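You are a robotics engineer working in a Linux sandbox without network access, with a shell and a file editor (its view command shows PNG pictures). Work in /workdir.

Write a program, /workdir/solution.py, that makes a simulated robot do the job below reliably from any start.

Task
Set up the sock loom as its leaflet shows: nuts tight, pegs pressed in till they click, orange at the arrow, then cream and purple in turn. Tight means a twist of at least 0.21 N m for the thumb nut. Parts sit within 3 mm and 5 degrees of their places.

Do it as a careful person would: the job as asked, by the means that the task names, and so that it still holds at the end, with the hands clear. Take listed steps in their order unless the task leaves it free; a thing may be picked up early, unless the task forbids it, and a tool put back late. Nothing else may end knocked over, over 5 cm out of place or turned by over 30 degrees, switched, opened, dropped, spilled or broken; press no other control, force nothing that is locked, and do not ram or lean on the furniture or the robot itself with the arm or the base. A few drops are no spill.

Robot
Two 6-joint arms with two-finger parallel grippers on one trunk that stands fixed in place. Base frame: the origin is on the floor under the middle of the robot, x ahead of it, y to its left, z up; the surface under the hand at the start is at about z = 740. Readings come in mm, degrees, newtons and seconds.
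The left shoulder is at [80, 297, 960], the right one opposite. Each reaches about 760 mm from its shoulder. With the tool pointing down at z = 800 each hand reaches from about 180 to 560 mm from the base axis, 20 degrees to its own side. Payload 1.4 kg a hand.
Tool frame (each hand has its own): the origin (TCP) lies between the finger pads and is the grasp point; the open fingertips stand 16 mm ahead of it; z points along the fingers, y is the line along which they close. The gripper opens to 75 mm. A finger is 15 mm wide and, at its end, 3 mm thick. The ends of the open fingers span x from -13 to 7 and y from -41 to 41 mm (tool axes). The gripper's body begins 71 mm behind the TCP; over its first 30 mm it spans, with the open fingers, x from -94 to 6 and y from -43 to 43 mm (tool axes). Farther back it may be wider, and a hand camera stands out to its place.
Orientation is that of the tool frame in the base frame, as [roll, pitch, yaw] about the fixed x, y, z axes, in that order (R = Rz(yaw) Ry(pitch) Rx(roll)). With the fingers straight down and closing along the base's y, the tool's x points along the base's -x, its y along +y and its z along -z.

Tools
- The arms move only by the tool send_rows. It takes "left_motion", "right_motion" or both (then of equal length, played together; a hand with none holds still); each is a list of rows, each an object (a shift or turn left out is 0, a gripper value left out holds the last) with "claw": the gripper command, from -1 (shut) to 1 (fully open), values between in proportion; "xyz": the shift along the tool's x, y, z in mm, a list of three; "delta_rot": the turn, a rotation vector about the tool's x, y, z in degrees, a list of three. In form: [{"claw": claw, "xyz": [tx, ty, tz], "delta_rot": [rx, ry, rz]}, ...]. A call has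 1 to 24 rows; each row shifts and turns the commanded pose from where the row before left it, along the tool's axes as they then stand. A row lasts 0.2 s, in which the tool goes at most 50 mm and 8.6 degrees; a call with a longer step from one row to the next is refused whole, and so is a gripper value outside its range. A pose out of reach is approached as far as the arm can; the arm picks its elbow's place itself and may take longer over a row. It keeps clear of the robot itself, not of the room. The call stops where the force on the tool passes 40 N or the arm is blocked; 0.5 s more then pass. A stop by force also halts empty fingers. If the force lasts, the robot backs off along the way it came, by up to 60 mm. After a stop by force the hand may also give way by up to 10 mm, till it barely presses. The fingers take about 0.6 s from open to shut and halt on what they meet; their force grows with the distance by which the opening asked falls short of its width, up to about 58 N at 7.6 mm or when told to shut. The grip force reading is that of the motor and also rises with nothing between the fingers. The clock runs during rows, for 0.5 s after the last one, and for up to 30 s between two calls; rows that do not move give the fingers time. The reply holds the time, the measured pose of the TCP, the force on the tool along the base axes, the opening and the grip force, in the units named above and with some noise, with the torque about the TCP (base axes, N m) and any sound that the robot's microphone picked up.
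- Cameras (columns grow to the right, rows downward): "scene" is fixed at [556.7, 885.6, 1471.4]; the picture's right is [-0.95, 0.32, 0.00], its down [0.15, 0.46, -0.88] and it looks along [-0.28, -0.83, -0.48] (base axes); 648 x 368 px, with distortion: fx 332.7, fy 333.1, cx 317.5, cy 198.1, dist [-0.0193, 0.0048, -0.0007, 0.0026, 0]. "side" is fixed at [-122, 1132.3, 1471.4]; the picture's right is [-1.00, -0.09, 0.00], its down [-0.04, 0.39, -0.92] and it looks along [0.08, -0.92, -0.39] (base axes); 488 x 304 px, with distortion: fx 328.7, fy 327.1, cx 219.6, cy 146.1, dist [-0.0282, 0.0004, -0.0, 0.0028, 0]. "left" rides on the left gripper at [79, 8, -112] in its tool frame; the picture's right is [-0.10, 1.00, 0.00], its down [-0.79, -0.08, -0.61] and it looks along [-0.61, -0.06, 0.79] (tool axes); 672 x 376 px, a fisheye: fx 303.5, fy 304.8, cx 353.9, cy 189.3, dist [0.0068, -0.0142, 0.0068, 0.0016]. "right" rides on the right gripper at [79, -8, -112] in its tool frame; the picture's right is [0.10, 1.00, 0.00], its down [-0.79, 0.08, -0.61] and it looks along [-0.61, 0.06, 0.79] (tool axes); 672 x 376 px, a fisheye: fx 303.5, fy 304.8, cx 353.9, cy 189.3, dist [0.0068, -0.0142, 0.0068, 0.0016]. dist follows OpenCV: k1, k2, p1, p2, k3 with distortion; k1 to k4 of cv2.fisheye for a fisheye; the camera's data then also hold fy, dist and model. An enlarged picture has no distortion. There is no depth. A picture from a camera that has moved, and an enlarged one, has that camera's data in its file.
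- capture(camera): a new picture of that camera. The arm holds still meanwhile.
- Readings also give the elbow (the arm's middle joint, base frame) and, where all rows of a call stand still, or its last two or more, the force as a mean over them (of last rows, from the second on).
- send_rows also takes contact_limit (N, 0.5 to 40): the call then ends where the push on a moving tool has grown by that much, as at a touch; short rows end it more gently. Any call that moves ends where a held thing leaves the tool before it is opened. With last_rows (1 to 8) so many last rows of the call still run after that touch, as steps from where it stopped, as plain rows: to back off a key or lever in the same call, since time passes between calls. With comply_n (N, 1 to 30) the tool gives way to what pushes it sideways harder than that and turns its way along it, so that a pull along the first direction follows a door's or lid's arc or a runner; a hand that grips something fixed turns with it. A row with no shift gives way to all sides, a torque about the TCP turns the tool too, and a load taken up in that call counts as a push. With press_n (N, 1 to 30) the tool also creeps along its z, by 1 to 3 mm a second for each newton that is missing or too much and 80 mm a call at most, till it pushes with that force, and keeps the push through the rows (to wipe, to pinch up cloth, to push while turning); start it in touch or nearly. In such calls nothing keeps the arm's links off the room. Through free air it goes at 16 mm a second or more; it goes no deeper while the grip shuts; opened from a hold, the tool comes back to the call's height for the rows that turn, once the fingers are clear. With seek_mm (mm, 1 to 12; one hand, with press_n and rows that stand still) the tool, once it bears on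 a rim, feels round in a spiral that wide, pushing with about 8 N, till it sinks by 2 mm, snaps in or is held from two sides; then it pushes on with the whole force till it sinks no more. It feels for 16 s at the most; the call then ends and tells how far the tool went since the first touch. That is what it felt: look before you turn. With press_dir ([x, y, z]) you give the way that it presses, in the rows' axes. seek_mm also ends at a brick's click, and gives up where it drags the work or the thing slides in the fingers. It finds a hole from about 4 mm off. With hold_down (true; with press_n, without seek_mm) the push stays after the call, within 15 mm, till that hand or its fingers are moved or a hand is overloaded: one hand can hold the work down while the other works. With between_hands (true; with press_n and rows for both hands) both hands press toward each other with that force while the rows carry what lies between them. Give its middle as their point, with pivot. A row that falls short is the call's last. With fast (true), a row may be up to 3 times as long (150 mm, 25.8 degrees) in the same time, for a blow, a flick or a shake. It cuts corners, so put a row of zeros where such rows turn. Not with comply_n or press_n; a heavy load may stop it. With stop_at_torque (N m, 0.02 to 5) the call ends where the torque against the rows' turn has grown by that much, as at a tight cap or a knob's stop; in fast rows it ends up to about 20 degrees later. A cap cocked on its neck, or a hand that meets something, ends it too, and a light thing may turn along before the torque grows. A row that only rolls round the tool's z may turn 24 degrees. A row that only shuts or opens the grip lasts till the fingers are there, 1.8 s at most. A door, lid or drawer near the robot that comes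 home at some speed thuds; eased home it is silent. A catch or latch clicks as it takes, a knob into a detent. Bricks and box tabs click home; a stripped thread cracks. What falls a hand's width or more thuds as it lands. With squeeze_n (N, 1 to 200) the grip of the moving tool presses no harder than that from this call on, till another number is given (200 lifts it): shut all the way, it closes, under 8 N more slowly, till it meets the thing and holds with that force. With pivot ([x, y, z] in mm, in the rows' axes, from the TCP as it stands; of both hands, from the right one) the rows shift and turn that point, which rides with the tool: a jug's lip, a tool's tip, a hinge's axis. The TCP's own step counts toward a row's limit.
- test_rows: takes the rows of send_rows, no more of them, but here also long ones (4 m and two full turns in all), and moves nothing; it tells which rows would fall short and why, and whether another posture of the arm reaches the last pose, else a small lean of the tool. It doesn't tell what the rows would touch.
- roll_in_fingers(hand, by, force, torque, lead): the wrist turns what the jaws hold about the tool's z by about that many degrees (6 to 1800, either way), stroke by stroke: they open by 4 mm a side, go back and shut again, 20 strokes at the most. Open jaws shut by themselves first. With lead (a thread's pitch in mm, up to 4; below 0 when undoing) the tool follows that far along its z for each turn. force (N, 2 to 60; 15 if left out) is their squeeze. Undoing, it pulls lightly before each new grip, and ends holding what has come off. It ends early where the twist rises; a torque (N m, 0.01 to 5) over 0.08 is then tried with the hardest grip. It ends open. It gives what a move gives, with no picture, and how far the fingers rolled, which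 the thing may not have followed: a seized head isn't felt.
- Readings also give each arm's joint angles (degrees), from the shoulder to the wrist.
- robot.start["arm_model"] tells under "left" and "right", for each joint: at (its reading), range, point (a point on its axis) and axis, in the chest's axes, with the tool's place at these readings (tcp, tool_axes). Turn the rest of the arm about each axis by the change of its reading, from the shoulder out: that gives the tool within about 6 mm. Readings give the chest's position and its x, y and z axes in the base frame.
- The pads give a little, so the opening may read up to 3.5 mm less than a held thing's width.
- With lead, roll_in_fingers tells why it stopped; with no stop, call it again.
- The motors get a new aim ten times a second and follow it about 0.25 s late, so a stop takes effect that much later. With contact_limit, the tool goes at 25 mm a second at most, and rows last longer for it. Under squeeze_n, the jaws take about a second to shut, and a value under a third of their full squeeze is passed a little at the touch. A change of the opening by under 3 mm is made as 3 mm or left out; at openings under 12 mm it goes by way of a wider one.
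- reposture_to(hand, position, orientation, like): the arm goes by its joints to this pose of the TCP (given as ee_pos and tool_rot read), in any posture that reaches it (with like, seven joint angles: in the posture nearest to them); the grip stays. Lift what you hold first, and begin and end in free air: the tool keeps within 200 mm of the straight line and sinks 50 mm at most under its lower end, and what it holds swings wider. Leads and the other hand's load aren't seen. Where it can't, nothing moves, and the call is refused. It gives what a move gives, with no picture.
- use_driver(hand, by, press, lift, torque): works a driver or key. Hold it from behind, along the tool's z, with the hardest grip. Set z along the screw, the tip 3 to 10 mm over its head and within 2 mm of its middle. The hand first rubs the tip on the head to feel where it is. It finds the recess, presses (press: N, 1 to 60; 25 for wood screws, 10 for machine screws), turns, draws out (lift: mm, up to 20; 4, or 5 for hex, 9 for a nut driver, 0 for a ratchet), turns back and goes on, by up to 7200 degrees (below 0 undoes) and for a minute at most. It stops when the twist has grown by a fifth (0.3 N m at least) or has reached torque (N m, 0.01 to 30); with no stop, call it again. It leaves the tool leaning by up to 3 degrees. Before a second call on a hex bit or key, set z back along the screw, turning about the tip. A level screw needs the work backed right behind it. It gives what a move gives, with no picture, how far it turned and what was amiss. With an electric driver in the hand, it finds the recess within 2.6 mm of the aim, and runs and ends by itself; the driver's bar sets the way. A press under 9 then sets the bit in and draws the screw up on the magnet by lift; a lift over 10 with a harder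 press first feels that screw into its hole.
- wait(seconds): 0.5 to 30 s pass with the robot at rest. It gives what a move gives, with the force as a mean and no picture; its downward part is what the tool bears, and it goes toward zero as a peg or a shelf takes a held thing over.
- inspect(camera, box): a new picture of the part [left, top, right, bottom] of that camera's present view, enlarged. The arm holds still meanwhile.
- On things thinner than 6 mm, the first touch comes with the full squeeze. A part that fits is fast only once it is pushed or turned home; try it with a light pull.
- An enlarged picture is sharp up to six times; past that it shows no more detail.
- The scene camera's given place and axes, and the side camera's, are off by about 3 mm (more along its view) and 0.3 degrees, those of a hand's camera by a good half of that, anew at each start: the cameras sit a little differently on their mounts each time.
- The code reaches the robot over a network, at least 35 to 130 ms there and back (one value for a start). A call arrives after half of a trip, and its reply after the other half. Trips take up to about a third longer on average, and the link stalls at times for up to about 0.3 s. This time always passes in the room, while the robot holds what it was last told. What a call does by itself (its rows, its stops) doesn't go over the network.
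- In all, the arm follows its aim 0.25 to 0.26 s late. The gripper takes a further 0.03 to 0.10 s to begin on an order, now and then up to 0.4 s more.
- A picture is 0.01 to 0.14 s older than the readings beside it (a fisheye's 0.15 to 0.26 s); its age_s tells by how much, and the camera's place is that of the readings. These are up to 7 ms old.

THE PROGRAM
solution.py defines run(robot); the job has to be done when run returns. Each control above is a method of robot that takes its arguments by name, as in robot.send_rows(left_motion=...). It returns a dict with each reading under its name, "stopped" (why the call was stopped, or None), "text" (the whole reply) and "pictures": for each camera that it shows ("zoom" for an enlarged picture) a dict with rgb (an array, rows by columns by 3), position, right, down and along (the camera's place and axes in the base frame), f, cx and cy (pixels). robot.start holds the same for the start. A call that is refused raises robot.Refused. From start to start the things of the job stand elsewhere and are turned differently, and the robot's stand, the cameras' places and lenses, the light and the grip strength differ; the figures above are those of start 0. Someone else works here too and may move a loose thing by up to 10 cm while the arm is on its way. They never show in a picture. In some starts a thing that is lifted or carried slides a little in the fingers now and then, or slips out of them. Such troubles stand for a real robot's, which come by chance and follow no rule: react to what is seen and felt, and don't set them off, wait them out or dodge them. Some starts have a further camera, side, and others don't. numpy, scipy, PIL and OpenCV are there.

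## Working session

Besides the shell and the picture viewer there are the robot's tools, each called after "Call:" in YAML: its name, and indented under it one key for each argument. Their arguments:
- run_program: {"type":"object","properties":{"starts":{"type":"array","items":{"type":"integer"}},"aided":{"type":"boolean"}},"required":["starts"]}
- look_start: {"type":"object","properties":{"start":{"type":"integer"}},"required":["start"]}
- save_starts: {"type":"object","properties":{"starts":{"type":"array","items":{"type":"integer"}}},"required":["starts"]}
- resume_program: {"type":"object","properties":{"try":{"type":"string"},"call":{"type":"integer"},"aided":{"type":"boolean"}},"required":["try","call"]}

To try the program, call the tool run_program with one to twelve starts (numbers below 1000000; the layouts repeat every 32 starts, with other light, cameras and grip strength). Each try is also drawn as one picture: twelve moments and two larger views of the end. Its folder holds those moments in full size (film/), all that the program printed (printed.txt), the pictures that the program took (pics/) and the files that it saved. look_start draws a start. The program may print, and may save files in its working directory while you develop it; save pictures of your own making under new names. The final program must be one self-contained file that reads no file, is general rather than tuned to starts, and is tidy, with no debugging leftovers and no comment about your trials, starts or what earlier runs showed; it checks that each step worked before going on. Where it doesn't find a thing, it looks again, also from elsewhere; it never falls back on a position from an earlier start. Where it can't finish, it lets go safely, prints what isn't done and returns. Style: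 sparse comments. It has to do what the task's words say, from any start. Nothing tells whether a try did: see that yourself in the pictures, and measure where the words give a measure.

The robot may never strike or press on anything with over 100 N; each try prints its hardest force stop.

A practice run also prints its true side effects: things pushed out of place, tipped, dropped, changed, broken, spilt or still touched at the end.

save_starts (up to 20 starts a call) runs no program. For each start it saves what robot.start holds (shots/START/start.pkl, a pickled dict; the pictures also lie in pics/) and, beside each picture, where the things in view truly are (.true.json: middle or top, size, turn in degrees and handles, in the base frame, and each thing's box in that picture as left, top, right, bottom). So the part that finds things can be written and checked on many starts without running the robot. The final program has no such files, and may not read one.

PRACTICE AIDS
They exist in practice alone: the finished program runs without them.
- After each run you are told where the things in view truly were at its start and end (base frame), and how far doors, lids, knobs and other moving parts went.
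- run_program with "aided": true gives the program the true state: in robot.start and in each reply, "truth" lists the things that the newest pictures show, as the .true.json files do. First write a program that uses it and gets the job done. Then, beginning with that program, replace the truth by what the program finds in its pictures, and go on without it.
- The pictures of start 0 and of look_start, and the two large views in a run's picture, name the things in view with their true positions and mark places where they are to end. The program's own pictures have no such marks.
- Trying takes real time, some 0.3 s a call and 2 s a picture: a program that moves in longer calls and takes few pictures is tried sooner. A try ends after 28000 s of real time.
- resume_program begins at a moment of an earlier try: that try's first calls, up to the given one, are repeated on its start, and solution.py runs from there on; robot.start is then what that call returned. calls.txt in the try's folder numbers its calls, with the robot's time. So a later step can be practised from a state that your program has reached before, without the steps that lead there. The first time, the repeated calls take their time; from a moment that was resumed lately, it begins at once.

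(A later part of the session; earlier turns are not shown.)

```bash
cd /workdir && cat src/e_arm.py
```

```text
# ---------------------------------------------------------------- arms

BAND = np.array([0.45, 1.2, 1.05, 0.9, 1.0, 0.8])
LAG = np.array([0.42, 0.07, 0.05, 0.06, 0.17, 0.12])
STIFFNESS = np.array([80.0, 80, 80, 10, 10, 10])
JITTER = np.array([0.1, 0.13, 0.13, 0.13, 0.15, 0.15])
SLOP = np.array([0.07, 0.05, 0.05, 0.08, 0.12, 0.15])
SUBSETS = np.array([[k >> j & 1 for j in range(6)] for k in range(1, 64)], bool)
WIDE = (170, 20, 540, 300)
CLEAR_FIT = 0.7
PARK = np.array([-25.0, -8, 100, 72, 90, 0])


def to_rows(p, R, goals):
    """Rows through the goal poses, and where they end; the robot rounds rows, so each makes up for the one before."""
    rows = []
    for goal_p, goal_R in zip(*goals):
        shift, turn = np.round((goal_p - p) @ R, 1), np.round(np.degrees(logm(R.T @ goal_R)), 2)
        p, R = p + R @ shift, R @ expm(np.radians(turn))
        rows.append({'xyz': shift.tolist(), 'delta_rot': turn.tolist()})
    return rows, (p, R)


class Arm:
    """One arm: learns its own errors from pictures, and leads each joint's command by its friction band."""

    def __init__(self, robot, hand, things, backdrop):
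        self.robot, self.hand, self.things, self.backdrop = robot, hand, things, backdrop
        self.errors, self.cov = np.zeros(len(ERROR_SD)), np.diag(ERROR_SD ** 2)
        self.slop = np.zeros(6)
        self.edge = np.array([-BAND, BAND]) * (1 + LAG)
        self.mount, self.shell = camera_mount(hand), camera_shell(hand)
        self.cmd, self.held, self.heard, self.casts = None, None, '', [np.zeros(2)]
        self.daring = 0.0
        self.read(robot.start, True)

    def listen(self, reply):
        self.heard += ' '.join(line for line in reply['text'].split('\n') if 'heard' in line)
        return reply

    def read(self, reply, halted=False):
        h = self.hand
        q = ik(h, np.array(reply[h + '_ee_pos']), Rotation.from_euler('xyz', reply[h + '_tool_rot'], degrees=True).as_matrix())
        coarse = np.delete(np.array(reply[h + '_joint angles'], float), 2)
        self.motor = q if np.all(np.abs(q - coarse) < 0.5) else coarse
        if halted:
            self.cmd, self.aim = self.motor, fk(h, self.motor)
        self.q = self.motor + LAG * np.clip(self.motor - self.cmd, -BAND, BAND)
        self.opening, self.twist, self.clock = reply[h + '_width'], reply[h + '_torque'][2], reply['time_s']
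        self.listen(reply)

    def pose(self, q=None):
        return true_pose(self.hand, (self.q if q is None else q) + self.slop, self.errors)

    def joints(self, p, R):
        q = np.broadcast_to(self.q, np.shape(p)[:-1] + (6,))
        for _ in range(5):
            (true_p, true_R), (read_p, read_R) = self.pose(q), fk(self.hand, q)
            turn = read_R @ np.swapaxes(true_R, -1, -2)
            q = ik(self.hand, read_p + apply(turn, p - true_p), turn @ R)
        return q

    def base(self):
        return foot(self.hand) + self.errors[ORIGIN] - LOOM_GUESS

    def margin(self, q):
        return np.minimum((q - Q_LO) * [1, 1, 0.5, 1, 1, 1], Q_HI - q).min(-1)

    def clearance(self, p, R, opening=None):
        P = place(p, R, hand_points(self.opening if opening is None else opening, self.shell))
        trunk = box_gap(P - self.base() + foot(self.hand), TRUNK)
        return np.min([box_gap(P, GROUND), self.backdrop.gap(P) - 2, trunk - 4, bead_gap(P, self.things)], 0).min(-1)

    def leeway(self, q, opening):
        """How far the hand, as the joints read it, is from where the robot shuns its own plate and shoulder."""
        p, R = fk(self.hand, q)
        gap, near = np.full(len(q), 40.0), p[:, 0] < 350
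        P = place(p[near], R[near], hand_points(np.broadcast_to(opening, len(q))[near]))
        shoulder = norm(np.maximum(P - foot(self.hand), [-np.inf, -np.inf, 0]), axis=-1) - 66
        gap[near] = np.minimum(box_gap(P, TRUNK + [0, 9, -12, 12, 12]), shoulder).min(-1)
        return gap

    def load_clearance(self, p, R):
        if self.held is None:
            return np.full(np.shape(p)[:-1], np.inf)
        spheres = self.held.beads()
        P = place(p, R, spheres[:, :3])
        return (np.min([box_gap(P, GROUND), self.backdrop.gap(P), bead_gap(P, self.things)], 0) - spheres[:, 3]).min(-1)

    # -- moving

    def sync(self):
        """Makes the commanded pose the measured one, unless the robot refuses that."""
        p, R = fk(self.hand, self.motor)
        angles = Rotation.from_matrix(R).as_euler('xyz', degrees=True)
        with contextlib.suppress(self.robot.Refused):
            reply = self.robot.reposture_to(hand=self.hand, position=p.tolist(), orientation=angles.tolist())
            self.cmd, self.aim = self.motor, (p, R)
            self.read(reply)

    def play(self, commands, rest=3, claw=None, learn=False, slack=7, **options):
        commands = np.vstack([self.cmd, commands])
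        fine, before = [], self.q
        for a, b in zip(commands, commands[1:]):
            P, R = fk(self.hand, np.linspace(a, b, 9))
            shift, turn = norm(np.diff(P, axis=0), axis=1), np.degrees(norm(logm(R[1:] @ R[:-1].transpose(0, 2, 1)), axis=1))
            pace = max(8 * shift.max() / (30 if self.held else 42), turn.max(), np.abs(b - a).max() / 12)
            fine += list(np.linspace(a, b, int(pace) + 2)[1:])
        fine = np.array(fine + [commands[-1]] * rest)
        for part in np.split(fine, range(24, len(fine), 24)):
            rows, aim = to_rows(*self.aim, fk(self.hand, part))
            if claw is not None:
                rows[0]['claw'], claw = float(np.clip(claw / 37.5 - 1, -1, 1)), None
            reply = self.robot.send_rows(**{self.hand + '_motion': rows}, **options)
            self.cmd, self.aim = part[-1], aim
            halt = reply['stopped'] or 'out of reach' in reply['text'] and 'the pose is out of reach'
            self.read(reply, bool(halt))
            if halt:
                self.sync()
                raise Trouble(halt)
        lead, moved = self.cmd - self.q, self.q - before
        if np.abs(lead).max() > slack:
            self.sync()
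            raise Trouble('the arm fell short of its aim')
        for edge, way in zip(self.edge, (-1, 1)):
            free = (moved * way > 0.25) & (lead * way > 0.4 * BAND) & (lead * way < 2 * BAND)
            edge += 0.3 * learn * free * (lead - edge)

    def follow(self, path, strain=0.0, **options):
        lead, last, commands = np.clip(self.cmd - self.q, *1.3 * self.edge), self.q, []
        for q, extra in zip(path, np.broadcast_to(strain, np.shape(path))):
            moving = np.abs(q - last) > 0.15
            lead = np.where(moving, np.where(q > last, self.edge[1], self.edge[0]), lead)
            last = np.where(moving, q, last)
            commands.append(np.clip(last + lead + extra, Q_LO - [0, 0, 3, 0, 0, 0], Q_HI))
        self.play(commands, learn=not np.any(strain), **options)

    def line(self, p, R=None, step=15, **options):
        p0, R0 = self.pose()
        turn = np.zeros(3) if R is None else logm(R0.T @ R)
        count = int(max(norm(p - p0) / step, np.degrees(norm(turn)) / 6)) + 1
        t = np.arange(1, count + 1)[:, None] / count
        self.follow(self.joints(p0 + (p - p0) * t, R0 @ expm(turn * t)), **options)

    def raised(self, q, height):
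        """The joint angles this much higher; a high way also leads out from the shoulder, to give the wrist room."""
        p, R = self.pose(q)
        out = (p - self.base()) * [1, 1, 0]
        up = self.joints(p + height * (UP + 0.7 * unit(out) * (height > 100 and norm(out) < 250)), R)
        return up if self.margin(up) > 0 else q - np.array([0, 1, 0, -0.4, 0, 0]) * height / 7

    def travel(self, goal, **options):
        """Goes to these joint angles on the lowest way that keeps the hand and its load clear."""
        def room(path):
            p, R = self.pose(path)
            return np.min([self.clearance(p, R), self.load_clearance(p, R), self.leeway(path, self.opening) + 6], 0)

        best, t = None, np.linspace(0, 1, 16)[:, None]
        ends = np.minimum(room(np.array([self.q, goal])), 14)
        for first, second in ((0, 0), (25, 0), (0, 25), (25, 25), (60, 25), (25, 60), (60, 60), (110, 110), (170, 170)):
            way = [self.q, self.raised(self.q, first), self.raised(goal, second), goal]
            path = np.vstack([a + (b - a) * t for a, b in zip(way, way[1:])])
            wanted = np.minimum(14, (ends - 2 + 0.8 * norm(path[:, None] - [self.q, goal], axis=2)).min(1))
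            spare = (room(path) - wanted).min()
            if best is None or spare > best[0]:
                best = spare, [q for q, used in zip(way[1:], (first, second, True)) if used]
            if spare > 0:
                break
        self.follow(best[1], **options)

    def miss(self, p, R, point):
        now_p, now_R = self.pose()
        return np.r_[p + R @ point - now_p - now_R @ point, np.degrees(logm(R @ now_R.T))]

    def jacobian(self, point):
        """How the tool's point shifts and turns for a degree of each joint."""
        P, A = self.pose(self.q + 0.1 * np.eye(7, 6, -1))
        P = P + A @ point
        return np.hstack([P[1:] - P[0], np.degrees(logm(A[1:] @ A[0].T))]).T * 10

    def settle(self, p, R, point=np.zeros(3), tol=0.8, weights=(1, 1, 1, 0.4, 0.4, 0.4), tries=6):
        """Nudges as few joints as will do until the tool's point is within tol of its goal."""
        weights = np.array(weights, float)
        for _ in range(tries):
            miss = self.miss(p, R, point) * weights
            if norm(miss[:3]) < tol and norm(miss[3:]) < 1.5 * tol:
                break
            J = self.jacobian(point) * weights[:, None]
            B = J * SUBSETS[:, None]
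            back = B.transpose(0, 2, 1)
            steps = apply(np.linalg.inv(back @ B + 0.01 * np.eye(6)), back @ miss)
            lead = self.cmd - self.q
            taut = lead * np.sign(steps) > 0.55 * BAND
            scatter = ((B * (JITTER * np.where(taut, 1.0, 1.5))[:, None]) ** 2).sum((1, 2))
            cost = ((miss - steps @ J.T) ** 2).sum(1) + scatter
            k = cost.argmin()
            if cost[k] > miss @ miss:
                break
            edge = np.where(steps[k] > 0, self.edge[1], self.edge[0])
            edge = np.where(taut[k], np.where(np.abs(steps[k]) < 0.6, lead, (lead + edge) / 2), edge).clip(*1.3 * self.edge)
            count = int(np.abs(J @ steps[k])[:3].max() / 6) + 1
            t = np.arange(1, count + 1)[:, None] / count
            self.play(np.where(SUBSETS[k], self.q + edge + steps[k] * t, self.cmd), rest=2, learn=True)
        return self.miss(p, R, point)

    def strain(self, point, force):
        """How far the commands must lead the joints for the tool's point to bear this force."""
        moments = force @ np.degrees(self.jacobian(point)[:3]) / 1000
        return np.degrees(moments / STIFFNESS)

    def push(self, point, force, sway=0.0):
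        """Presses the tool's point down; with a sway it also tugs the held peg's head to and fro, to work it in."""
        def with_friction(lead):
            return lead + np.clip(lead / 0.5, -1, 1) * BAND

        rocking = np.zeros((1, 6))
        if sway:
            tugs = rot('z', 157.5 * np.arange(10))[..., 0] * sway * np.r_[[1] * 8, 0.6, 0.3][:, None]
            rocking = np.vstack([rocking, with_friction(self.strain(self.held.p, tugs)).repeat(2, 0), rocking])
        self.play(self.motor + with_friction(self.strain(point, -force * UP)) + rocking, rest=2, slack=40)

    def rise(self, height, step=6):
        self.line(self.pose()[0] + height * UP, step=step)

    def grip(self, opening, squeeze=200):
        self.play([self.cmd], rest=1, claw=opening, squeeze_n=squeeze)

    def draws_out(self):
        """Lifts the held thing off the loom by stages. The loom lies loose: where it comes along, the hand goes back down."""
        for _ in range(6):
            if self.tip()[2] > (RAIL_Z if self.held.kind == 'peg' else STUD_Z) - 3:
                break
            before, (p, R) = self.look(), self.pose()
            P = self.tip() * [1, 1, 0] + np.stack(grid(range(-50, 51), range(-50, 51), [RAIL_Z]), -1)
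            P = P[over_loom(P, 4) & before.sees(P) & ~hidden(before, P, [self.held.carried(p, R)], 5)]
            with contextlib.suppress(Trouble):
                self.line(p + 8 * UP, R, step=2)
            old, new = (cv2.GaussianBlur(view.slopes(), (0, 0), 2) for view in (before, self.picture(WIDE)))
            misfit = [np.abs(sample(new, before.project(P - z * UP)) - sample(old, before.project(P))).sum() for z in range(12)]
            if np.argmin(misfit) < 3:
                self.line(p, R, step=2)
                return False
        self.rise(18, step=3)
        return True

    def tip(self):
        p, R = self.pose()
        return p + R @ self.held.foot()

    def upright(self, R):
        """The orientation nearest to R in which the held thing's axis is vertical."""
        axis = R @ self.held.R[:, 2]
        return expm(unit(np.cross(axis, UP) + 1e-9) * np.arccos(min(axis[2], 1.0))) @ R

    # -- looking

    def picture(self, box):
        reply = self.listen(self.robot.inspect(camera=self.hand, box=[int(v) for v in box]))
        return View(reply['pictures']['zoom'], self.mount, self.opening)

    def look(self):
        view = self.picture(WIDE)
        self.locate(view)
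        self.casts += view.cast() if view.holes and not self.held else []
        view.balance(np.median(self.casts, 0))
        return view

    def zoom(self, points, pad=12):
        """An enlarged view of these points of the scene, placed as the last look placed the arm."""
        p, R = self.pose()
        lens = self.robot.start['pictures'][self.hand]
        X = ((points - p) @ R - self.mount[0]) @ self.mount[1]
        off = norm(X[:, :2], axis=1, keepdims=True) + 1e-9
        uv = X[:, :2] / off * np.arctan2(off, X[:, 2:]) * lens['f'] + [lens['cx'], lens['cy']]
        half = np.maximum(np.ptp(uv, axis=0) / 2 + pad * lens['f'] / X[:, 2].min(), (50, 40))
        middle = (uv.min(0) + uv.max(0)) / 2
        box = np.clip(np.r_[middle - half, middle + half], 0, lens['rgb'].shape[1::-1] * 2)
        view = self.picture(box.astype(int))
        view.pos, view.axes = p + R @ self.mount[0], R @ self.mount[1]
        view.balance(np.median(self.casts, 0))
        return view

    def measure(self, swings=(0,), depth_sd=0.2, view=None):
        """Finds how the held thing lies in the fingers, trying it swung by these angles about the closing line."""
        (p, R), held = self.pose(), self.held
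        guesses = [held]
        if len(swings) > 1 and held.kind == 'peg':
            guesses += [held.moved(held.p, expm(np.cross(held.R[:, 2], [0, side, 0])) @ held.R) for side in (-0.12, 0.12)]
            guesses += [held.moved(held.p + [x, 0, z], held.R) for x, z in ((4, 0), (-4, 0), (4, -4), (-4, -4), (-4, 4), (4, 4))]
        elif len(swings) > 1:
            guesses += [held.moved(held.p - drop * R[2] * [1, 0, 1], held.R) for drop in (4, 8)]
        guesses = [guess.swung(swing).carried(p, R) for swing in swings for guess in guesses]
        view = view or self.zoom(np.vstack([guess.beads()[:, :3] for guess in guesses]), 14)
        sight = unit(held.p - self.mount[0])
        shifts = R @ (2 * np.eye(3) + (depth_sd - 2) * np.outer(sight, sight))
        turns = R * ((4, 12, 4) if held.kind == 'peg' else (2, 4, 2))
        fits = [trace(view, guess, shifts, turns, (5, 3, 1.5, 0.8, 0.5, 0.4)) for guess in guesses]
        found = max(fits, key=lambda t: t.score - 0.1 * norm(t.R[:, 2] - R @ held.R[:, 2]))
        if found.score > CLEAR_FIT:
            self.held = found.within(p, R)
        return found.score

    def locate(self, view):
        """Places the view by the kit's holes and corrects the arm's errors with it (iterated Kalman update)."""
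        count = len(self.errors)
        prior = np.r_[self.errors, np.zeros(6)]
        cov = np.diag(np.r_[np.zeros(count), SLOP ** 2])
        cov[:count, :count] = self.cov + np.diag(BOARD_DRIFT ** 2)

        def linearise(x):
            X = x + 0.01 * np.eye(count + 7, count + 6, -1)
            p, R = true_pose(self.hand, self.q + X[:, count:], X[:, :count])
            pos, axes = p + R @ self.mount[0], R @ self.mount[1]
            view.pos, view.axes = pos[0], axes[0]
            return np.hstack([pos[1:] - pos[0], logm(axes[1:] @ axes[0].T)]).T / 0.01

        G, x = linearise(prior), prior
        spots, post = dark_spots(view), G @ cov @ G.T
        score, pairs = match_holes(view, 2 * post, spots)
        if len(spots) >= 5 and 2 * len(pairs) < len(spots):
            shoved = cov + np.diag(np.r_[40 * BOARD_DRIFT, np.zeros(6)] ** 2)
            other = match_holes(view, G @ shoved @ G.T, spots)
            if other[0] > score + 15 and len(other[1]) >= 5:
                cov, (score, pairs) = shoved, other
        seen, holes = np.array(pairs if score > 12 else [], int).reshape(-1, 2).T
        for reach in (0, 0, 0, 0, 4, 2.5, 1.2, 0.8):
            J, r = hole_misfit(view, spots[seen, :2], HOLES[holes])
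            Je, re = edge_misfit(view, post, reach) if reach else (J[:0], r[:0])
            C, d, step = G @ cov @ G.T, G @ (x - prior), np.zeros(6)
            for width in (2 * reach, reach, reach / 2, 0):
                weight = 1 / (1 + ((re - Je @ step) / max(width, 0.6)) ** 2) ** 2
                A, b = J.T @ J + Je.T * weight @ Je, J.T @ r + Je.T * weight @ re
                pull = np.linalg.solve(np.eye(6) + A @ C, b + A @ d)
                step = C @ pull - d
            x, gain = prior + cov @ G.T @ pull, np.linalg.solve(np.eye(6) + A @ C, A)
            post, shrink = C - C @ gain @ C, cov @ G.T @ gain @ G @ cov
            G = linearise(x)
        view.holes, view.edges, view.cov = len(holes), int(weight.sum()), post
        self.errors, self.slop, self.cov = x[:count], x[count:], (cov - (shrink + shrink.T) / 2)[:count, :count]

    def align_camera(self, views):
        """Finds where the camera sits on its mount from the outline of the open fingers, which all views share."""
        edges = np.median([view.slopes() / (view.slopes() + 0.1) for view in views], 0).astype(np.float32)
        side = np.vstack([np.linspace(a, b, 8)[1:-1] for a, b in zip(FINGER_OUTLINE, FINGER_OUTLINE[1:])]) + [0, self.opening / 2, 0]
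        points, view, shift = np.vstack([side, side * [1, -1, 1]]), views[0], np.zeros(3)
        view.pos, view.axes = self.mount
        for step in (1.2, 0.4, 0.12):
            trials = shift + step * np.stack(grid(*[range(-4, 5)] * 3), -1)
            shift = trials[sample(edges, view.project(points - trials[:, None])).mean(1).argmax()]
        self.mount = self.mount[0] + shift, self.mount[1]
        self.errors[AT_TOOL] -= shift

    def viewpoint(self, target, distance, rng):
        yaw, lean, side = grid(np.arange(-135, 136, 15), np.arange(-24, 49, 8), (-30, -15, 0, 15, 30))
        R = tool(yaw, lean, side)
        sight = unit([-0.3, 0, 1])
        p = target - R @ (self.mount[0] + distance * sight)
        q = self.joints(p, R)
        slant = np.degrees(np.arccos(-(R @ sight)[:, 2]))
        cost = slant + 0.1 * np.abs(q - self.q).max(1) + 0.2 * np.abs(side) + rng.uniform(0, 5, len(q))
        order = [k for k in np.argsort(cost) if self.margin(q[k]) > 4][:150]
        clear = np.nonzero(self.clearance(p[order], R[order]) > 16)[0] if order else []
        return q[order[clear[0]]] if len(clear) else None

    def calibrate(self):
        s = SIDE[self.hand]
        views = []
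        for x, y in ((-70, 190), (-70, 110), (-130, 220), (-30, 260), (-130, 120)):
            self.line(np.array([x, s * y, 950.0]), tool(0, 10), step=40)
            views.append(self.look())
            if views[-1].holes >= 7:
                break
        else:
            raise Trouble('the loom is not to be seen')
        for (x, y, z), yaw, lean, side in (((-40, 130, 880), -40, 25, 0), ((-70, 260, 870), 10, 10, 15), ((-10, 240, 870), 60, 30, -10)):
            q = self.joints(np.array([x, s * y, z], float), tool(s * yaw, lean, s * side))
            self.travel(np.clip(q, Q_LO + [0, 0, 15, 3, 3, 3], Q_HI - 3))
            views.append(self.look())
        self.align_camera(views)
```

```bash
cd /workdir && cat src/f_plan.py
```

```text
# ---------------------------------------------------------------- planning

LEANS = np.arange(-45.0, 66, 5)
PEG_LEANS = np.arange(-5.0, 51, 5)
PEG_PAD = np.array([0.0, 0, 9])
HOVER, HOVER_OPENING = 34.0, 48.0
WALLS = np.array([edge for box in RACKS + RAILS[:1] + [MAT] for edge in list(rim(*box))[::3]
                  if min(floor_at(edge[:3] - 2 * edge[3:] + d * np.cross(UP, edge[3:])) for d in (-12, 12)) == box[4]
                  and floor_at(edge[:3] + 3 * edge[3:]) < box[4] - 10 and on_table(edge[:3], 20)])
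Grasp = namedtuple('Grasp', 'p R flush opening width dip by_head cost')


def penalty(value, bad, good, slack=0.0):
    return np.where(value < bad - slack, np.inf, 10 * (np.maximum(good - value, 0) / (good - bad)) ** 2)


def effort(arm, p, R, opening, lifts=(4, 12, 26), stretch=1.3, target=None):
    """The cost of lowering the hand to each of these poses; endless where it is out of reach, blocked or pinches a bystander."""
    cost, gap, opening = np.full(len(p), np.inf), np.full(len(p), np.inf), np.broadcast_to(opening, len(p))
    ok = np.nonzero(norm((p - apply(R, TCP) - arm.base())[:, :2], axis=1) < 620)[0]
    if len(ok):
        q, high = arm.joints(p[ok], R[ok]), arm.joints(p[ok] + HOVER * UP, R[ok])
        margin = np.minimum(arm.margin(q), arm.margin(high) + 3)
        cost[ok] = np.maximum(penalty(margin, 2, 12), stretch * penalty(q[:, 2], 36, 82, 3 + 2 * arm.daring))
        ok, q, high = (v[np.isfinite(cost[ok])] for v in (ok, q, high))
        gap[ok] = np.minimum(arm.leeway(q, opening[ok]), arm.leeway(high, np.maximum(opening[ok], HOVER_OPENING)))
        ok = ok[opening[ok] < 40]
        bystanders = [t for t in arm.things if t.standing() and t is not target]
        gap[ok] = np.minimum(gap[ok], bead_gap(place(p[ok], R[ok], FINGER[::2] * [1, 0, 1]), bystanders, STUDS[:0]).min(-1))
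    for lift in (None,) + lifts:
        ok = np.nonzero(np.isfinite(cost) & (gap > 0.3 - arm.daring))[0]
        for k in np.split(ok, range(150, len(ok), 150)) if len(ok) else ():
            found = arm.clearance(p[k] + (lift or 0) * UP, R[k], opening[k])
            gap[k] = np.minimum(gap[k], 3.5 + 2 * found if lift is None else found)
    return cost + penalty(gap, 0.3, 4.5, arm.daring)


def pad_point(lean, height, shift=0.0):
    """The spot on the pads that lies this high above the fingertips' lowest corner."""
    x = np.interp(lean, (-45, 0, 45), (-6, -0.5, 1.9)) + shift
    a = np.radians(lean)
    return np.stack([x, 0 * x, 16 - (height - np.where(lean > 0, 6 - x, x + 7) * np.abs(np.sin(a))) / np.cos(a)], -1)


def swing(held):
    """The lean of the tool at which the held peg hangs straight down."""
    return np.degrees(np.arctan2(-held.R[0, 2], -held.R[2, 2]))


def grasps(thing, direct):
    """Ways to take the thing: those from which it can be fitted, or all. It turns flush with the pads as they shut."""
    frame, centre, around, twists = thing.R, thing.p, range(-180, 180, 15), (-35, -20, 0, 20, 35)
    if thing.standing():
        rows = [grid([0], around, [0], PEG_LEANS, [0], (23, 31), [8], [0], [13.3])]
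    elif thing.kind == 'peg':
        across = unit(np.cross(thing.R[:, 2], UP))
        frame = np.array([-thing.R[:, 2], across, np.cross(across, thing.R[:, 2])]).T
        rows = [grid([0], (0, 180), [0], LEANS, (-10, 0, 10), (20, 27), (5.8, 4.4), [0], [13.3])]
        if not direct:
            rows += [grid([along], [yaw], twists, LEANS[1::2], (-18, 0, 18), (19, 26, 38), (6, 4.4), [0], [10.5])
                     for along, yaw in ((16, 0), (21, 180))]
            rows += [grid([along], [yaw], [0], LEANS[1::2], (-36, -27, 27, 36), (17, 21), (6, 4.4), [0], [10.5])
                     for along, yaw in ((16, 0), (21, 180))]
            rows += [grid([19.8], (90, -90), (-8, 0, 8), LEANS, [0], (59, 67), (6, 4.4), (-3, 0, 3), [51.2])]
    elif thing.kind == 'bridge':
        centre = thing.at(0, 0, -6)
        rows = [grid((-6, 4, 14, 24), (0, 180), [0], LEANS, [0], (51, 60), (4.5, 3), [0], [42.6])]
        if not direct:
            rows += [grid((-10, 5, 20, 35, 50), (0, 180), twists, LEANS[1::2], [0], (51, 60, 75), (4.5, 3), [0], [42.6]),
                     grid((-10, 20, 50), (0, 180), twists, LEANS[1::2], (-9, 9), (51, 60, 72), (7, 5.5), [0], [42.6])]
    else:
        centre = thing.at(0, 0, -5)
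        rows = [grid([0], around, [0], LEANS[4:-2], [0], (36, 45), [6.5], [0], [26.8])]
    rows = np.hstack(rows)
    skew, opening, width = np.radians(np.abs(rows[2])), rows[5], rows[8]
    along, yaw, twist, lean, side, opening, height, shift, width = rows[:, opening > width / np.cos(skew) + 16 * np.tan(skew) + 4]
    slope = np.abs(np.sin(np.radians(side)))
    R, flush = frame @ tool(yaw + twist, lean, side), frame @ tool(yaw, lean, side * (thing.kind == 'peg'))
    pad = pad_point(lean, height - opening / 2 * slope, shift)
    if thing.standing():
        pad[:] = PEG_PAD
    cost = ((lean - 10) / 25) ** 2 + 0.25 * np.abs(side) + 1.5 * (np.minimum(height.max(), 6) - height).clip(0) + (twist / 12) ** 2
    p = centre + along[:, None] * frame[:, 0] - apply(R, pad)
    return Grasp(p, R, flush, opening, width, (opening - width) / 2 * slope, width == 13.3, cost + 0.4 * np.abs(shift))


def some(grasp, which):
    return Grasp(*(values[which] for values in grasp))


def apart(grasp, p, R):
    """How unlike the pose each grasp is; 1 is about 10 mm or 10 degrees."""
    return norm(grasp.p - p, axis=-1) / 10 + norm(grasp.R - R, axis=(-2, -1)) * 4


def in_hand(thing, grasp):
    turn = grasp.R @ grasp.flush.T
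    middle = grasp.p + grasp.R @ PEG_PAD
    return thing.moved(middle + turn @ (thing.p - middle), turn @ thing.R).within(grasp.p, grasp.R)


def lever(R, head):
    """How far a peg held by its head stands out sideways from the wrist."""
    return norm(apply(R, TCP + head + 74 * UP)[..., :2], axis=-1)


def insertions(arm, holes, head, leans):
    """Costs and yaws, by hole and lean, of pressing in a peg held by its head; a long lever strains the wrist."""
    k, lean, off = grid(range(len(holes)), leans, range(-60, 61, 12))
    hole = np.array(holes)[k.astype(int)]
    yaw = heading(hole - arm.base()) + off
    R = tool(yaw, lean)
    cost = effort(arm, hole - PEG_COLLAR * UP - apply(R, head), R, 25, (0, 14)) + (lever(R, head) / 55) ** 2 + (off / 40) ** 2
    cost, yaw = (v.reshape(len(holes), len(leans), -1) for v in (cost + penalty(lean, -12, 10), yaw))
    return cost.min(2), np.take_along_axis(yaw, cost.argmin(2)[..., None], 2)[..., 0]


def swipe_costs(costs):
    """Costs by lean where the lean comes from a swipe, and so is some degrees off."""
    padded = np.pad(costs, 1, constant_values=np.inf)
    return costs + 0.5 * np.minimum(np.maximum(padded[:-2], padded[2:]) - np.minimum(costs, 99), 12).clip(0)


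def seated(colour, spot):
    if colour == 'brown':
        return Thing('bridge', colour, spot - 14 * UP, rot('z', -90 * np.sign(spot[1])))
    return Thing('nut', colour, spot + 7.5 * UP, np.eye(3)) if colour == 'brass' else peg_in(spot, colour)


def seatings(colour, stud):
    """Poses in which a bridge or nut is set onto a stud. A bridge goes in with its near edge first, which also saves reach."""
    thing = seated(colour, stud)
    if thing.kind == 'bridge':
        return [(thing.p + 1.5 * UP, rot('y', -4) @ thing.R)]
    return [(thing.p, rot('z', yaw)) for yaw in range(0, 360, 30)]


def fitter(arm, colour, places):
    """Gives the function that tells the cost of getting a thing from each grasp into the best of these places."""
    def rigid(thing, grasp):
        costs = []
        for p, R in (seating for stud in places for seating in seatings(colour, stud)):
            turn = R @ thing.R.T
            costs.append(effort(arm, p + (grasp.p - thing.p) @ turn.T, turn @ grasp.R, grasp.opening, (4, 14)))
        return np.min(costs, 0)

    def swung(thing, grasp):
        way = -thing.R[:, 2] @ grasp.R
        b = np.degrees(np.arctan2(way[:, 0], way[:, 2]))
        as_is = np.interp(b, PEG_LEANS, by_lean.clip(0, 999), 999, 999)
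        swiped = (swipe_costs(by_lean) + 4 + (np.abs(b[:, None] - PEG_LEANS) / 50) ** 2).min(1)
        return np.minimum(np.where(as_is < 99, as_is, np.inf), swiped + penalty(np.minimum(b + 100, 112 - b), 0, 30))

    if colour not in PEG_COLOURS:
        return rigid
    by_lean = insertions(arm, places, PEG_PAD, PEG_LEANS)[0].min(0)
    return swung


def strokes(arm, top):
    """The longest run of hand poses in which the arm can turn a nut clockwise, and the pads' spot on it."""
    best, yaws = (0, None, None), heading(top - arm.base()) + np.arange(110, -111, -10)
    for lean in range(0, 41, 5):
        R, pad = tool(yaws, lean), pad_point(lean, 6.5)
        fine = np.r_[False, effort(arm, top - 5 * UP - R @ pad, R, 42, (4,), 0.7) < 6, False]
        for start, end in np.nonzero(np.diff(fine))[0].reshape(-1, 2):
            merit = min(end - start - 1, 18) * (1 - lean / 70)
            if merit > best[0]:
                best = merit, R[start:end], pad
    return best


def plan_swipe(arm, goal):
    """A path on which a wall swings the lightly held peg towards the goal lean; returns it with the swing it gives."""
    b = swing(arm.held)
    s = np.sign(goal - b)
    k, lean = grid(range(len(WALLS)), np.arange(-60, 66, 5))
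    first, last = s * (lean - b), np.maximum(s * (lean - goal), -22)
    k, lean, first, last = (v[(first < 56) & (first > last + 2) & (first > -10)] for v in (k.astype(int), lean, first, last))
    tip, out = WALLS[k, :3] - 8 * UP, WALLS[k, 3:]
    R = tool(heading(-s * out), lean)

    def hand(angle, pick=slice(None)):
        a = np.radians(angle)[:, None]
        off = np.where(a > 0, 4 * np.cos(a), 4 / np.cos(a) - 7 * np.tan(a))
        return tip[pick] + (off - PEG_TIP * np.sin(a)) * out[pick] - PEG_TIP * np.cos(a) * UP - R[pick] @ arm.held.p

    room = np.min([bead_gap(tip + d * out + 0.6 * d * UP, arm.things) for d in (4, 16, 28)], 0)
    cost = penalty(room, 9, 16) + (first.clip(30) - 30) ** 2 / 120 + 0.25 * (last - s * (lean - goal)) + (last.clip(None, 0) / 14) ** 2
    cost += 3 * (tip[:, 2] < MAT_Z) + norm(tip - arm.pose()[0], axis=1) / 150
    for p in (hand(first) + 7 * out, hand(last), hand((first + last) / 2)):
        ok = np.isfinite(cost)
        cost[ok] += effort(arm, p[ok], R[ok], 26, (0,)) / 2
    if not np.isfinite(cost).any():
        raise Trouble('no wall is in reach to swing the peg against')
    k = cost.argmin()
    angles = np.linspace(first[k], last[k], int((first[k] - last[k]) / 5) + 2)
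    return hand(angles, k), R[k], out[k], lean[k] - s * last[k] - b


def resting(held, by_head):
    """An orientation of the tool for laying the thing down, and the thing's pose in the hand once it lies."""
    if held.kind != 'peg':
        return held.R.T, held
    if abs(held.R[1, 2]) > 0.7:
        return tool(0, 20), held
    b = swing(held)
    way = 1 if b < 5 else -1
    lean = b + 90 * way
    if by_head:
        lean = np.clip(15, *sorted((lean, b + 45 * way)))
    return tool(0, lean), held.swung(lean - 90 * way - b)


def rests(arm, held, by_head, opening):
    """Free spots on the mat where the arm can lay down what it holds: costs, hand poses and the thing as it lies."""
    R, held = resting(held, by_head)
    spots = np.hstack([grid(range(-175, -79, 24), range(-216, 217, 27), [MAT_Z]), grid((-150, -100, -50, 0), (-375, 375), [MAT_Z])]).T
    k, yaw = grid(range(len(spots)), range(0, 360, 20))
    R = rot('z', yaw) @ R
    p = spots[k.astype(int)] - apply(R, held.middle())
    spheres = held.beads()
    P = place(p, R, spheres[:, :3])
    lowest = place(p, R, hand_points(opening, arm.shell))[..., 2].min(1)
    lift = np.maximum(MAT_Z + 0.3 - (P[..., 2] - spheres[:, 3]).min(1), MAT_Z + 0.8 - lowest)
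    p, P = p + lift[:, None] * UP, P + lift[:, None, None] * UP
    room = (np.minimum(box_gap(P, GROUND[2:]), bead_gap(P, arm.things)) - spheres[:, 3]).min(1)
    room = np.minimum(room, np.minimum(P[..., 0].min(1) - MAT[0], MAT[3] - np.abs(P[..., 1]).max(1)))
    cost = penalty(room, 5, 20) / 2
    ok = np.isfinite(cost)
    cost[ok] += effort(arm, p[ok], R[ok], opening)
    return cost, p, R, held
```

```bash
cd /workdir && sed -n 1,340p src/g_job.py
```

```text
# ---------------------------------------------------------------- the job

PEG_HOLES = np.vstack([RAIL_HOLES, (0, 119, RAIL_Z), (0, -119, RAIL_Z)])
PLACES = {'brown': STUDS, 'brass': STUDS, 'orange': PEG_HOLES[[0]], 'purple': PEG_HOLES[[2, 4, 6, 7, 9, 11, 13]],
          'cream': PEG_HOLES[[1, 3, 5, 8, 10, 12, 14, 15]]}
NAMES = {'brown': 'bridge', 'brass': 'thumb nut', 'orange': 'orange peg', 'purple': 'purple peg', 'cream': 'cream peg'}
STROKE_STEP = 7.5
TIME_LIMIT = 8000.0
END_ON = -36.0  # the swing at which a held peg hides behind its head
NUT_TOP = RAIL_Z + 15
NUT_LOW = NUT_TOP + 2.5  # from here on the twist is read more often
TIGHT = 0.38  # N m over the free-running twist, with a margin for the joints' friction


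def part(hole):
    """Which part a peg hole is in: 0 for the rails, 1 or -1 for a bridge."""
    return int(np.sign(hole[1])) if abs(hole[0]) < 10 else 0


def nearest(places, point):
    return min(places, key=lambda place: norm((place - point)[:2]))


def in_loom(peg):
    tip = peg.foot()
    return peg.standing() and norm((nearest(PEG_HOLES, tip) - tip)[:2]) < 9 and tip[2] < RAIL_Z


def fenced_in(thing):
    """Whether the fitted pegs would stand between the robot and this thing."""
    return thing.p[0] > -50 and abs(thing.p[1]) < 150


class Job:
    def __init__(self, robot):
        self.things = [peg_in(hole, None, 0.0) for hole in RACK_HOLES]
        self.backdrop = Backdrop()
        self.arms = [Arm(robot, hand, self.things, self.backdrop) for hand in SIDE]
        self.arm = self.arms[1]
        self.rng = np.random.default_rng(0)
        self.failed, self.tight, self.presses, self.unclicked = [], [], [], []
        self.grasp, self.relays, self.fitters = None, 0, {}
        self.searches = dict.fromkeys(PLACES, 0)

    def use(self, arm):
        if arm is not self.arm:
            self.arm.travel(PARK)
            self.arm, arm.cov = arm, arm.cov + np.diag(4 * BOARD_DRIFT) ** 2

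    def loose(self, colour):
        return [t for t in self.things if t.colour == colour and not t.fixed]

    def open_places(self, colour):
        fitted = [t.p for t in self.things if t.fixed and t.colour == colour]
        return [place for place in PLACES[colour] if all(norm((place - p)[:2]) > 6 for p in fitted)]

    def places_for(self, thing):
        """Pegs that look alike click either in the rails or in a bridge, so each tries the rails first."""
        places = self.open_places(thing.colour)
        if thing.kind != 'peg':
            return places
        untried = [hole for hole in places if part(hole) not in thing.refused] or places
        return [hole for hole in untried if not part(hole)] or untried

    def lying(self):
        return [t for t in self.things if not t.fixed and not t.standing()]

    def beside(self, others, gap):
        """Other things that lie this near to these."""
        return [t for t in self.lying() if t not in others and self.open_places(t.colour) and any(overlap(t, other) > -gap for other in others)]

    def fix(self, thing):
        thing.fixed = True
        self.things.append(thing)

    def forget(self, gone):
        self.things[:] = [t for t in self.things if t not in gone]

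    # -- knowing where things are

    def observe(self):
        view = self.arm.look()
        if norm(np.sqrt(np.diag(view.cov)[:3])) < 8:
            if view.holes:
                self.backdrop.note(view)
            self.note_standing(view)
            self.note_lying(view)
        return view

    def note_standing(self, view):
        sites = [(hole, None) for hole in RACK_HOLES] + [(hole, c) for c in PEG_COLOURS for hole in self.open_places(c)]
        for hole, due in sites:
            if unit(view.pos - hole)[2] < 0.6 or not view.sees(hole + lathe((0, 7))).all():
                continue
            there = [t for t in self.things if t.standing() and norm((t.p - hole)[:2]) < 5]
            if hole_shade(view, hole, np.eye(3), 4.2) < 0.6:
                self.forget(there)
            elif view.sees(hole + 44 * UP) and (there or due):
                peg = standing_peg(view, hole)
                if due and peg.colour == due:
                    peg = max((fit(view, peg_in(hole + z * UP, due), (1, 1, 2), (2, 2, 2), (2.5, 1.5, 1, 0.8)) for z in (0, 6)),
                              key=lambda t: t.score)
                if peg.score > max([t.score for t in there], default=0.7) and due in (None, peg.colour):
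                    peg.refused = sum((t.refused for t in there), ())
                    self.forget(there)
                    self.things.append(peg)

    def note_lying(self, view):
        lying = self.lying()
        shown = {t: view.sees(t.beads()[:, :3]).mean() * (unit(view.pos - t.p)[2] > 0.6) for t in lying}
        raised = [t for t in self.things if t not in lying and not 0 < t.score < 0.45]
        if self.arm.held:
            raised.append(self.arm.held.carried(*self.arm.pose()))
        screens = view.project(np.vstack([STUDS] + [t.beads()[:, :3] for t in raised if t.colour]))

        def screened(thing, reach):
            return norm(screens - view.project(thing.middle()), axis=1).min() < reach * view.scale(thing.middle())

        missing = [t for t in lying if shown[t] == 1 and not screened(t, 25)]
        least = {colour: LEAST[colour] * max(0.8, 1 - 0.07 * count) for colour, count in self.searches.items()}
        for thing in lying_things(view, [t for t in lying if shown[t] > 0.7], self.backdrop, least):
            mirage = hidden(view, thing.beads()[:, :3], [t for t in raised if t.colour in (None, thing.colour)], 1).mean() > 0.4
            if mirage or screened(thing, 7) or any(overlap(t, thing) > 5 for t in raised if t.fixed):
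                continue
            rivals = [t for t in self.things if t in lying and overlap(t, thing) > 5]
            same = [t.trust for t in rivals if alike(t, thing)]
            missing = [t for t in missing if t not in rivals]
            if same or all(thing.score > t.score - 0.05 or shown[t] == 1 and norm(t.middle() - thing.middle()) > 7 for t in rivals):
                thing.trust = min(3, 1 + max(same, default=0))
                thing.refused = sum((t.refused for t in rivals if t.colour == thing.colour), ())
                self.forget(rivals)
                self.things.append(thing)
        for thing in missing:
            thing.trust -= 1 if coloured(view, thing) > 0.6 else 3
        self.forget([t for t in missing if t.trust < 1])

    def scan(self, targets, distance=310):
        views = []
        for target in targets:
            patch = target + np.stack(grid((-55, 0, 55), (-55, 0, 55), [0]), -1)
            if views and np.any([v.sees(patch) & (unit(v.pos - patch)[:, 2] > 0.8) for v in views], 0).all():
                continue
            arms = sorted(self.arms, key=lambda arm: norm((arm.base() - target)[:2]) - 170 * (arm is self.arm))
            for arm, away in itertools.product(arms, (distance, 0.8 * distance)):
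                q = arm.viewpoint(target, away, self.rng)
                if q is not None:
                    self.use(arm)
                    arm.travel(q)
                    views.append(self.observe())
                    break
        return views

    def survey(self, side, distance=310):
        self.scan([np.array([x, side * y, 757.0]) + self.rng.uniform(-1, 1, 3) * [310 - distance, 310 - distance, 0] / 2
                   for y in (400, 290, 180, 60) for x in (-165, -50, 75)], distance)

    def search(self, near):
        offsets = [(0, 0, 0), (-75, -75, 0), (75, -75, 0), (75, 75, 0), (-75, 75, 0)]
        self.scan(np.clip(near + np.array(offsets), (-190, -440, 757), (110, 410, 757)), 280)

    def seek(self, colour):
        """Surveys one half from nearer; with each such search, weaker matches of this colour count."""
        self.searches[colour] += 1
        self.survey((1, -1)[(colour == 'cream') == self.searches[colour] % 2], 260)

    def confirm(self, thing):
        """Looks again at something seen only once, with holes in view to place it by, and forgets it unless it shows."""
        spot, known = thing.middle(), self.lying()
        for share, distance in ((0.3, 260), (0.6, 310), (0, 240)):
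            self.scan([spot + share * (nearest(HOLES, spot) - spot)], distance)
            again = [t for t in self.loose(thing.colour) if t not in known and norm(t.middle() - spot) < 20]
            for other in again:
                other.trust = max(2, other.trust)
            if again:
                break
        self.forget([thing])

    # -- choosing

    def fitting(self, arm, thing):
        key = arm.hand, thing.colour, thing.refused
        if key not in self.fitters:
            self.fitters[key] = fitter(arm, thing.colour, self.places_for(thing))
        return self.fitters[key]

    def choose(self, arm, thing, direct, like=None, limit=np.inf):
        """The cheapest grasp from which the thing can be fitted directly, or else just moved."""
        grasp = grasps(thing, direct)
        grasp = some(grasp, grasp.cost < limit)
        failures = sum(np.exp(-(apart(grasp, p, R) / 2) ** 2) for hand, p, R in self.failed if hand == arm.hand)
        cost = grasp.cost + np.where(failures < 1.7 + arm.daring / 2, 7 * failures, np.inf)
        cost = cost + effort(arm, grasp.p, grasp.R, grasp.opening, target=thing)
        if thing.kind == 'peg' and in_loom(thing):
            cost = cost + (lever(grasp.R, PEG_PAD) / 35) ** 2
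        elif direct and np.isfinite(cost).any():
            ok = np.argsort(cost)[:min(np.isfinite(cost).sum(), 250)]
            cost, rest = np.full(len(cost), np.inf), cost[ok] + self.fitting(arm, thing)(thing, some(grasp, ok))
            cost[ok] = rest
        stay = 0 if like is None else 4 * apart(grasp, like.p, like.R)
        return some(grasp._replace(cost=cost), (cost + stay).argmin())

    def best_rest(self, arm, held, grasp):
        """Where to lay the thing down so that one of the arms can fit it from there."""
        cost, p, R, lying = rests(arm, held, grasp.by_head, grasp.opening)
        middle = np.mean([other.base()[1] for other in self.arms])
        best = np.inf, None, None, None
        for k in np.argsort(cost + 2.5 * self.rng.gumbel(size=len(cost)))[:50]:
            if cost[k] < best[0]:
                there = lying.carried(p[k], R[k])
                onward = min(self.choose(other, there, True, limit=1.5).cost for other in self.arms)
                total = cost[k] + min(onward, 60 + abs(there.p[1] - middle) / 20)
                best = min(best, (total, p[k], R[k], lying), key=lambda option: option[0])
        return best

    def plan(self, things, to_fit):
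        """A good way to take one of these things: the arm, the thing, the grasp and whether it is fitted from that."""
        def rank(way):
            grasp, arm, thing = way
            return grasp.cost + (arm is not self.arm) - 5 * min(thing.score, 0.8) - 5 * bool(thing.refused) + 3 * thing.doubtful()

        self.fitters.clear()
        for grasp, arm, thing in sorted([(self.choose(arm, t, to_fit), arm, t) for t in things for arm in self.arms], key=rank):
            cost, direct = grasp.cost, to_fit
            for carrier in self.arms if to_fit and cost > 22 and not in_loom(thing) else ():
                carry = self.choose(carrier, thing, False)
                if carry.cost + 12 < cost:
                    total = carry.cost + self.best_rest(carrier, in_hand(thing, carry), carry)[0] + 6 + 5 * self.relays
                    if total < cost:
                        cost, grasp, arm, direct = total, carry, carrier, False
            if np.isfinite(cost):
                return arm, thing, grasp, direct
        return None

    def advance(self, colour):
        """Fits one thing of this colour, brings one to where it can be fitted from, or clears the way for one."""
        things = [t for t in self.loose(colour) if in_loom(t)] or self.loose(colour)
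        seats = [seated(colour, spot) for spot in self.open_places(colour)]
        blockers = self.beside(seats, 2) or [t for t in self.lying() if colour in PEG_COLOURS and fenced_in(t) and self.open_places(t.colour)]
        for daring, choice in ((0, blockers), (1.5, blockers), (0, things), (1.5, things), (0, self.beside(things + seats, 20)), (3, things)):
            for arm in self.arms:
                arm.daring = max(daring, min(3, self.relays // 2 * 1.5))
            way = self.plan(choice, choice is things)
            if way:
                break
        else:
            self.forget([t for t in things if not t.standing()])
            self.failed.clear()
            raise Trouble('no %s can be taken' % NAMES[colour])
        arm, thing, grasp, direct = way
        if thing.doubtful():
            return self.confirm(thing)
        arm.daring += 0.7
        self.take(arm, thing, grasp, direct)
        self.relays = self.relays + 1 if choice is things and not direct else 0
        if in_loom(thing):
            arm.heard = ''
            arm.grip(0)
            if self.seat(nearest(PEG_HOLES, thing.p)):
                return
        else:
            arm.rise(14, step=4)
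            arm.rise(16)
        if not direct:
            self.lay()
        elif thing.kind == 'peg':
            self.fit_peg()
        else:
            self.fit_on_stud()

    # -- handling

    def take(self, arm, thing, grasp, direct):
        self.use(arm)
        arm.sync()
        for _ in range(4):
            self.grasp = grasp
            if abs(arm.opening - max(grasp.opening, HOVER_OPENING)) > 3:
                arm.grip(max(grasp.opening, HOVER_OPENING))
            arm.travel(arm.joints(grasp.p + HOVER * UP, grasp.R))
            self.observe()
            near = [t for t in self.loose(thing.colour) if norm(t.middle() - thing.middle()) < 25 and in_loom(t) == in_loom(thing)]
            if near:
                thing = min(near, key=lambda t: norm(t.middle() - thing.middle()))
            if not near or thing.doubtful():
                self.forget([thing] * (not near))
                raise Trouble('the %s is not where it was' % NAMES[thing.colour])
            grasp = self.choose(arm, thing, direct, grasp)
            if not np.isfinite(grasp.cost):
                raise Trouble('the %s cannot be taken as planned' % NAMES[thing.colour])
            if apart(grasp, self.grasp.p, self.grasp.R) < 1.6:
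                break
        else:
            raise Trouble('no steady plan for the grasp')
        self.grasp = grasp
        arm.line(grasp.p + 17 * UP, grasp.R, step=8, claw=grasp.opening)
        arm.settle(grasp.p + 17 * UP, grasp.R, PEG_PAD, tol=1.0, tries=3)
        arm.line(grasp.p + 0.7 * UP, grasp.R, step=2.5)
        if norm(arm.settle(grasp.p, grasp.R, PEG_PAD, tol=0.9, tries=3)[:3]) > 4:
            raise Trouble('the fingers do not get down')
        p, R = arm.pose()
        if grasp.dip > 1:  # tilted fingers scoop the thing towards the lower one
            arm.line(p - (grasp.dip + 2.5) * UP - 1.5 * grasp.dip * np.sign(R[2, 1]) * R[:, 1], R, step=2)
            arm.grip(grasp.width + 7)
        arm.grip(grasp.width - 8 if grasp.width > 20 else 0, 18)  # a miss must not shove the thing far
        p[2] = arm.pose()[0][2]
        if abs(arm.opening - grasp.width) > 1.7:
            raise Trouble('the fingers did not shut on the %s' % NAMES[thing.colour])
        self.forget([thing])
        arm.held = in_hand(thing, grasp._replace(p=p, R=R))

    def check_load(self, depth_sd=0.2):
        arm = self.arm
        swings, sure, least = (range(-45, 91, 15), 0.91, 0.82) if arm.held.kind == 'peg' else ((-14, 0, 14), 0.85, CLEAR_FIT)
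        if arm.measure(depth_sd=depth_sd) < sure and arm.measure(swings, 2.0) < least:
            raise Trouble('the %s is not to be made out in the fingers' % NAMES[arm.held.colour])

    def release(self, opening):
        self.arm.held = None
        self.arm.grip(opening)
        self.arm.rise(HOVER)

    def lay(self):
        arm = self.arm
        cost, p, R, lying = self.best_rest(arm, arm.held, self.grasp)
        if not np.isfinite(cost):
            raise Trouble('there is no room to lay it down')
        turn = logm(arm.held.R @ lying.R.T)
        path = np.array([p + R @ (lying.foot() - lying.moved(lying.p, expm(turn * t) @ lying.R).foot()) for t in np.linspace(1, 0, 10)])
        arm.travel(arm.joints(path[0] + 20 * UP, R))
        self.observe()
        arm.line(path[0] + 8 * UP, R, step=6)
        if norm(turn) > 0.03:
            arm.grip(0, 8)
        arm.line(path[0] + UP, R, step=2.5)
        arm.follow(arm.joints(path + 0.7 * UP, np.broadcast_to(R, (len(path), 3, 3))))
        self.things.append(lying.carried(*arm.pose()))
        self.release(self.grasp.opening)
        self.observe()

    def swipe(self, goal):
```

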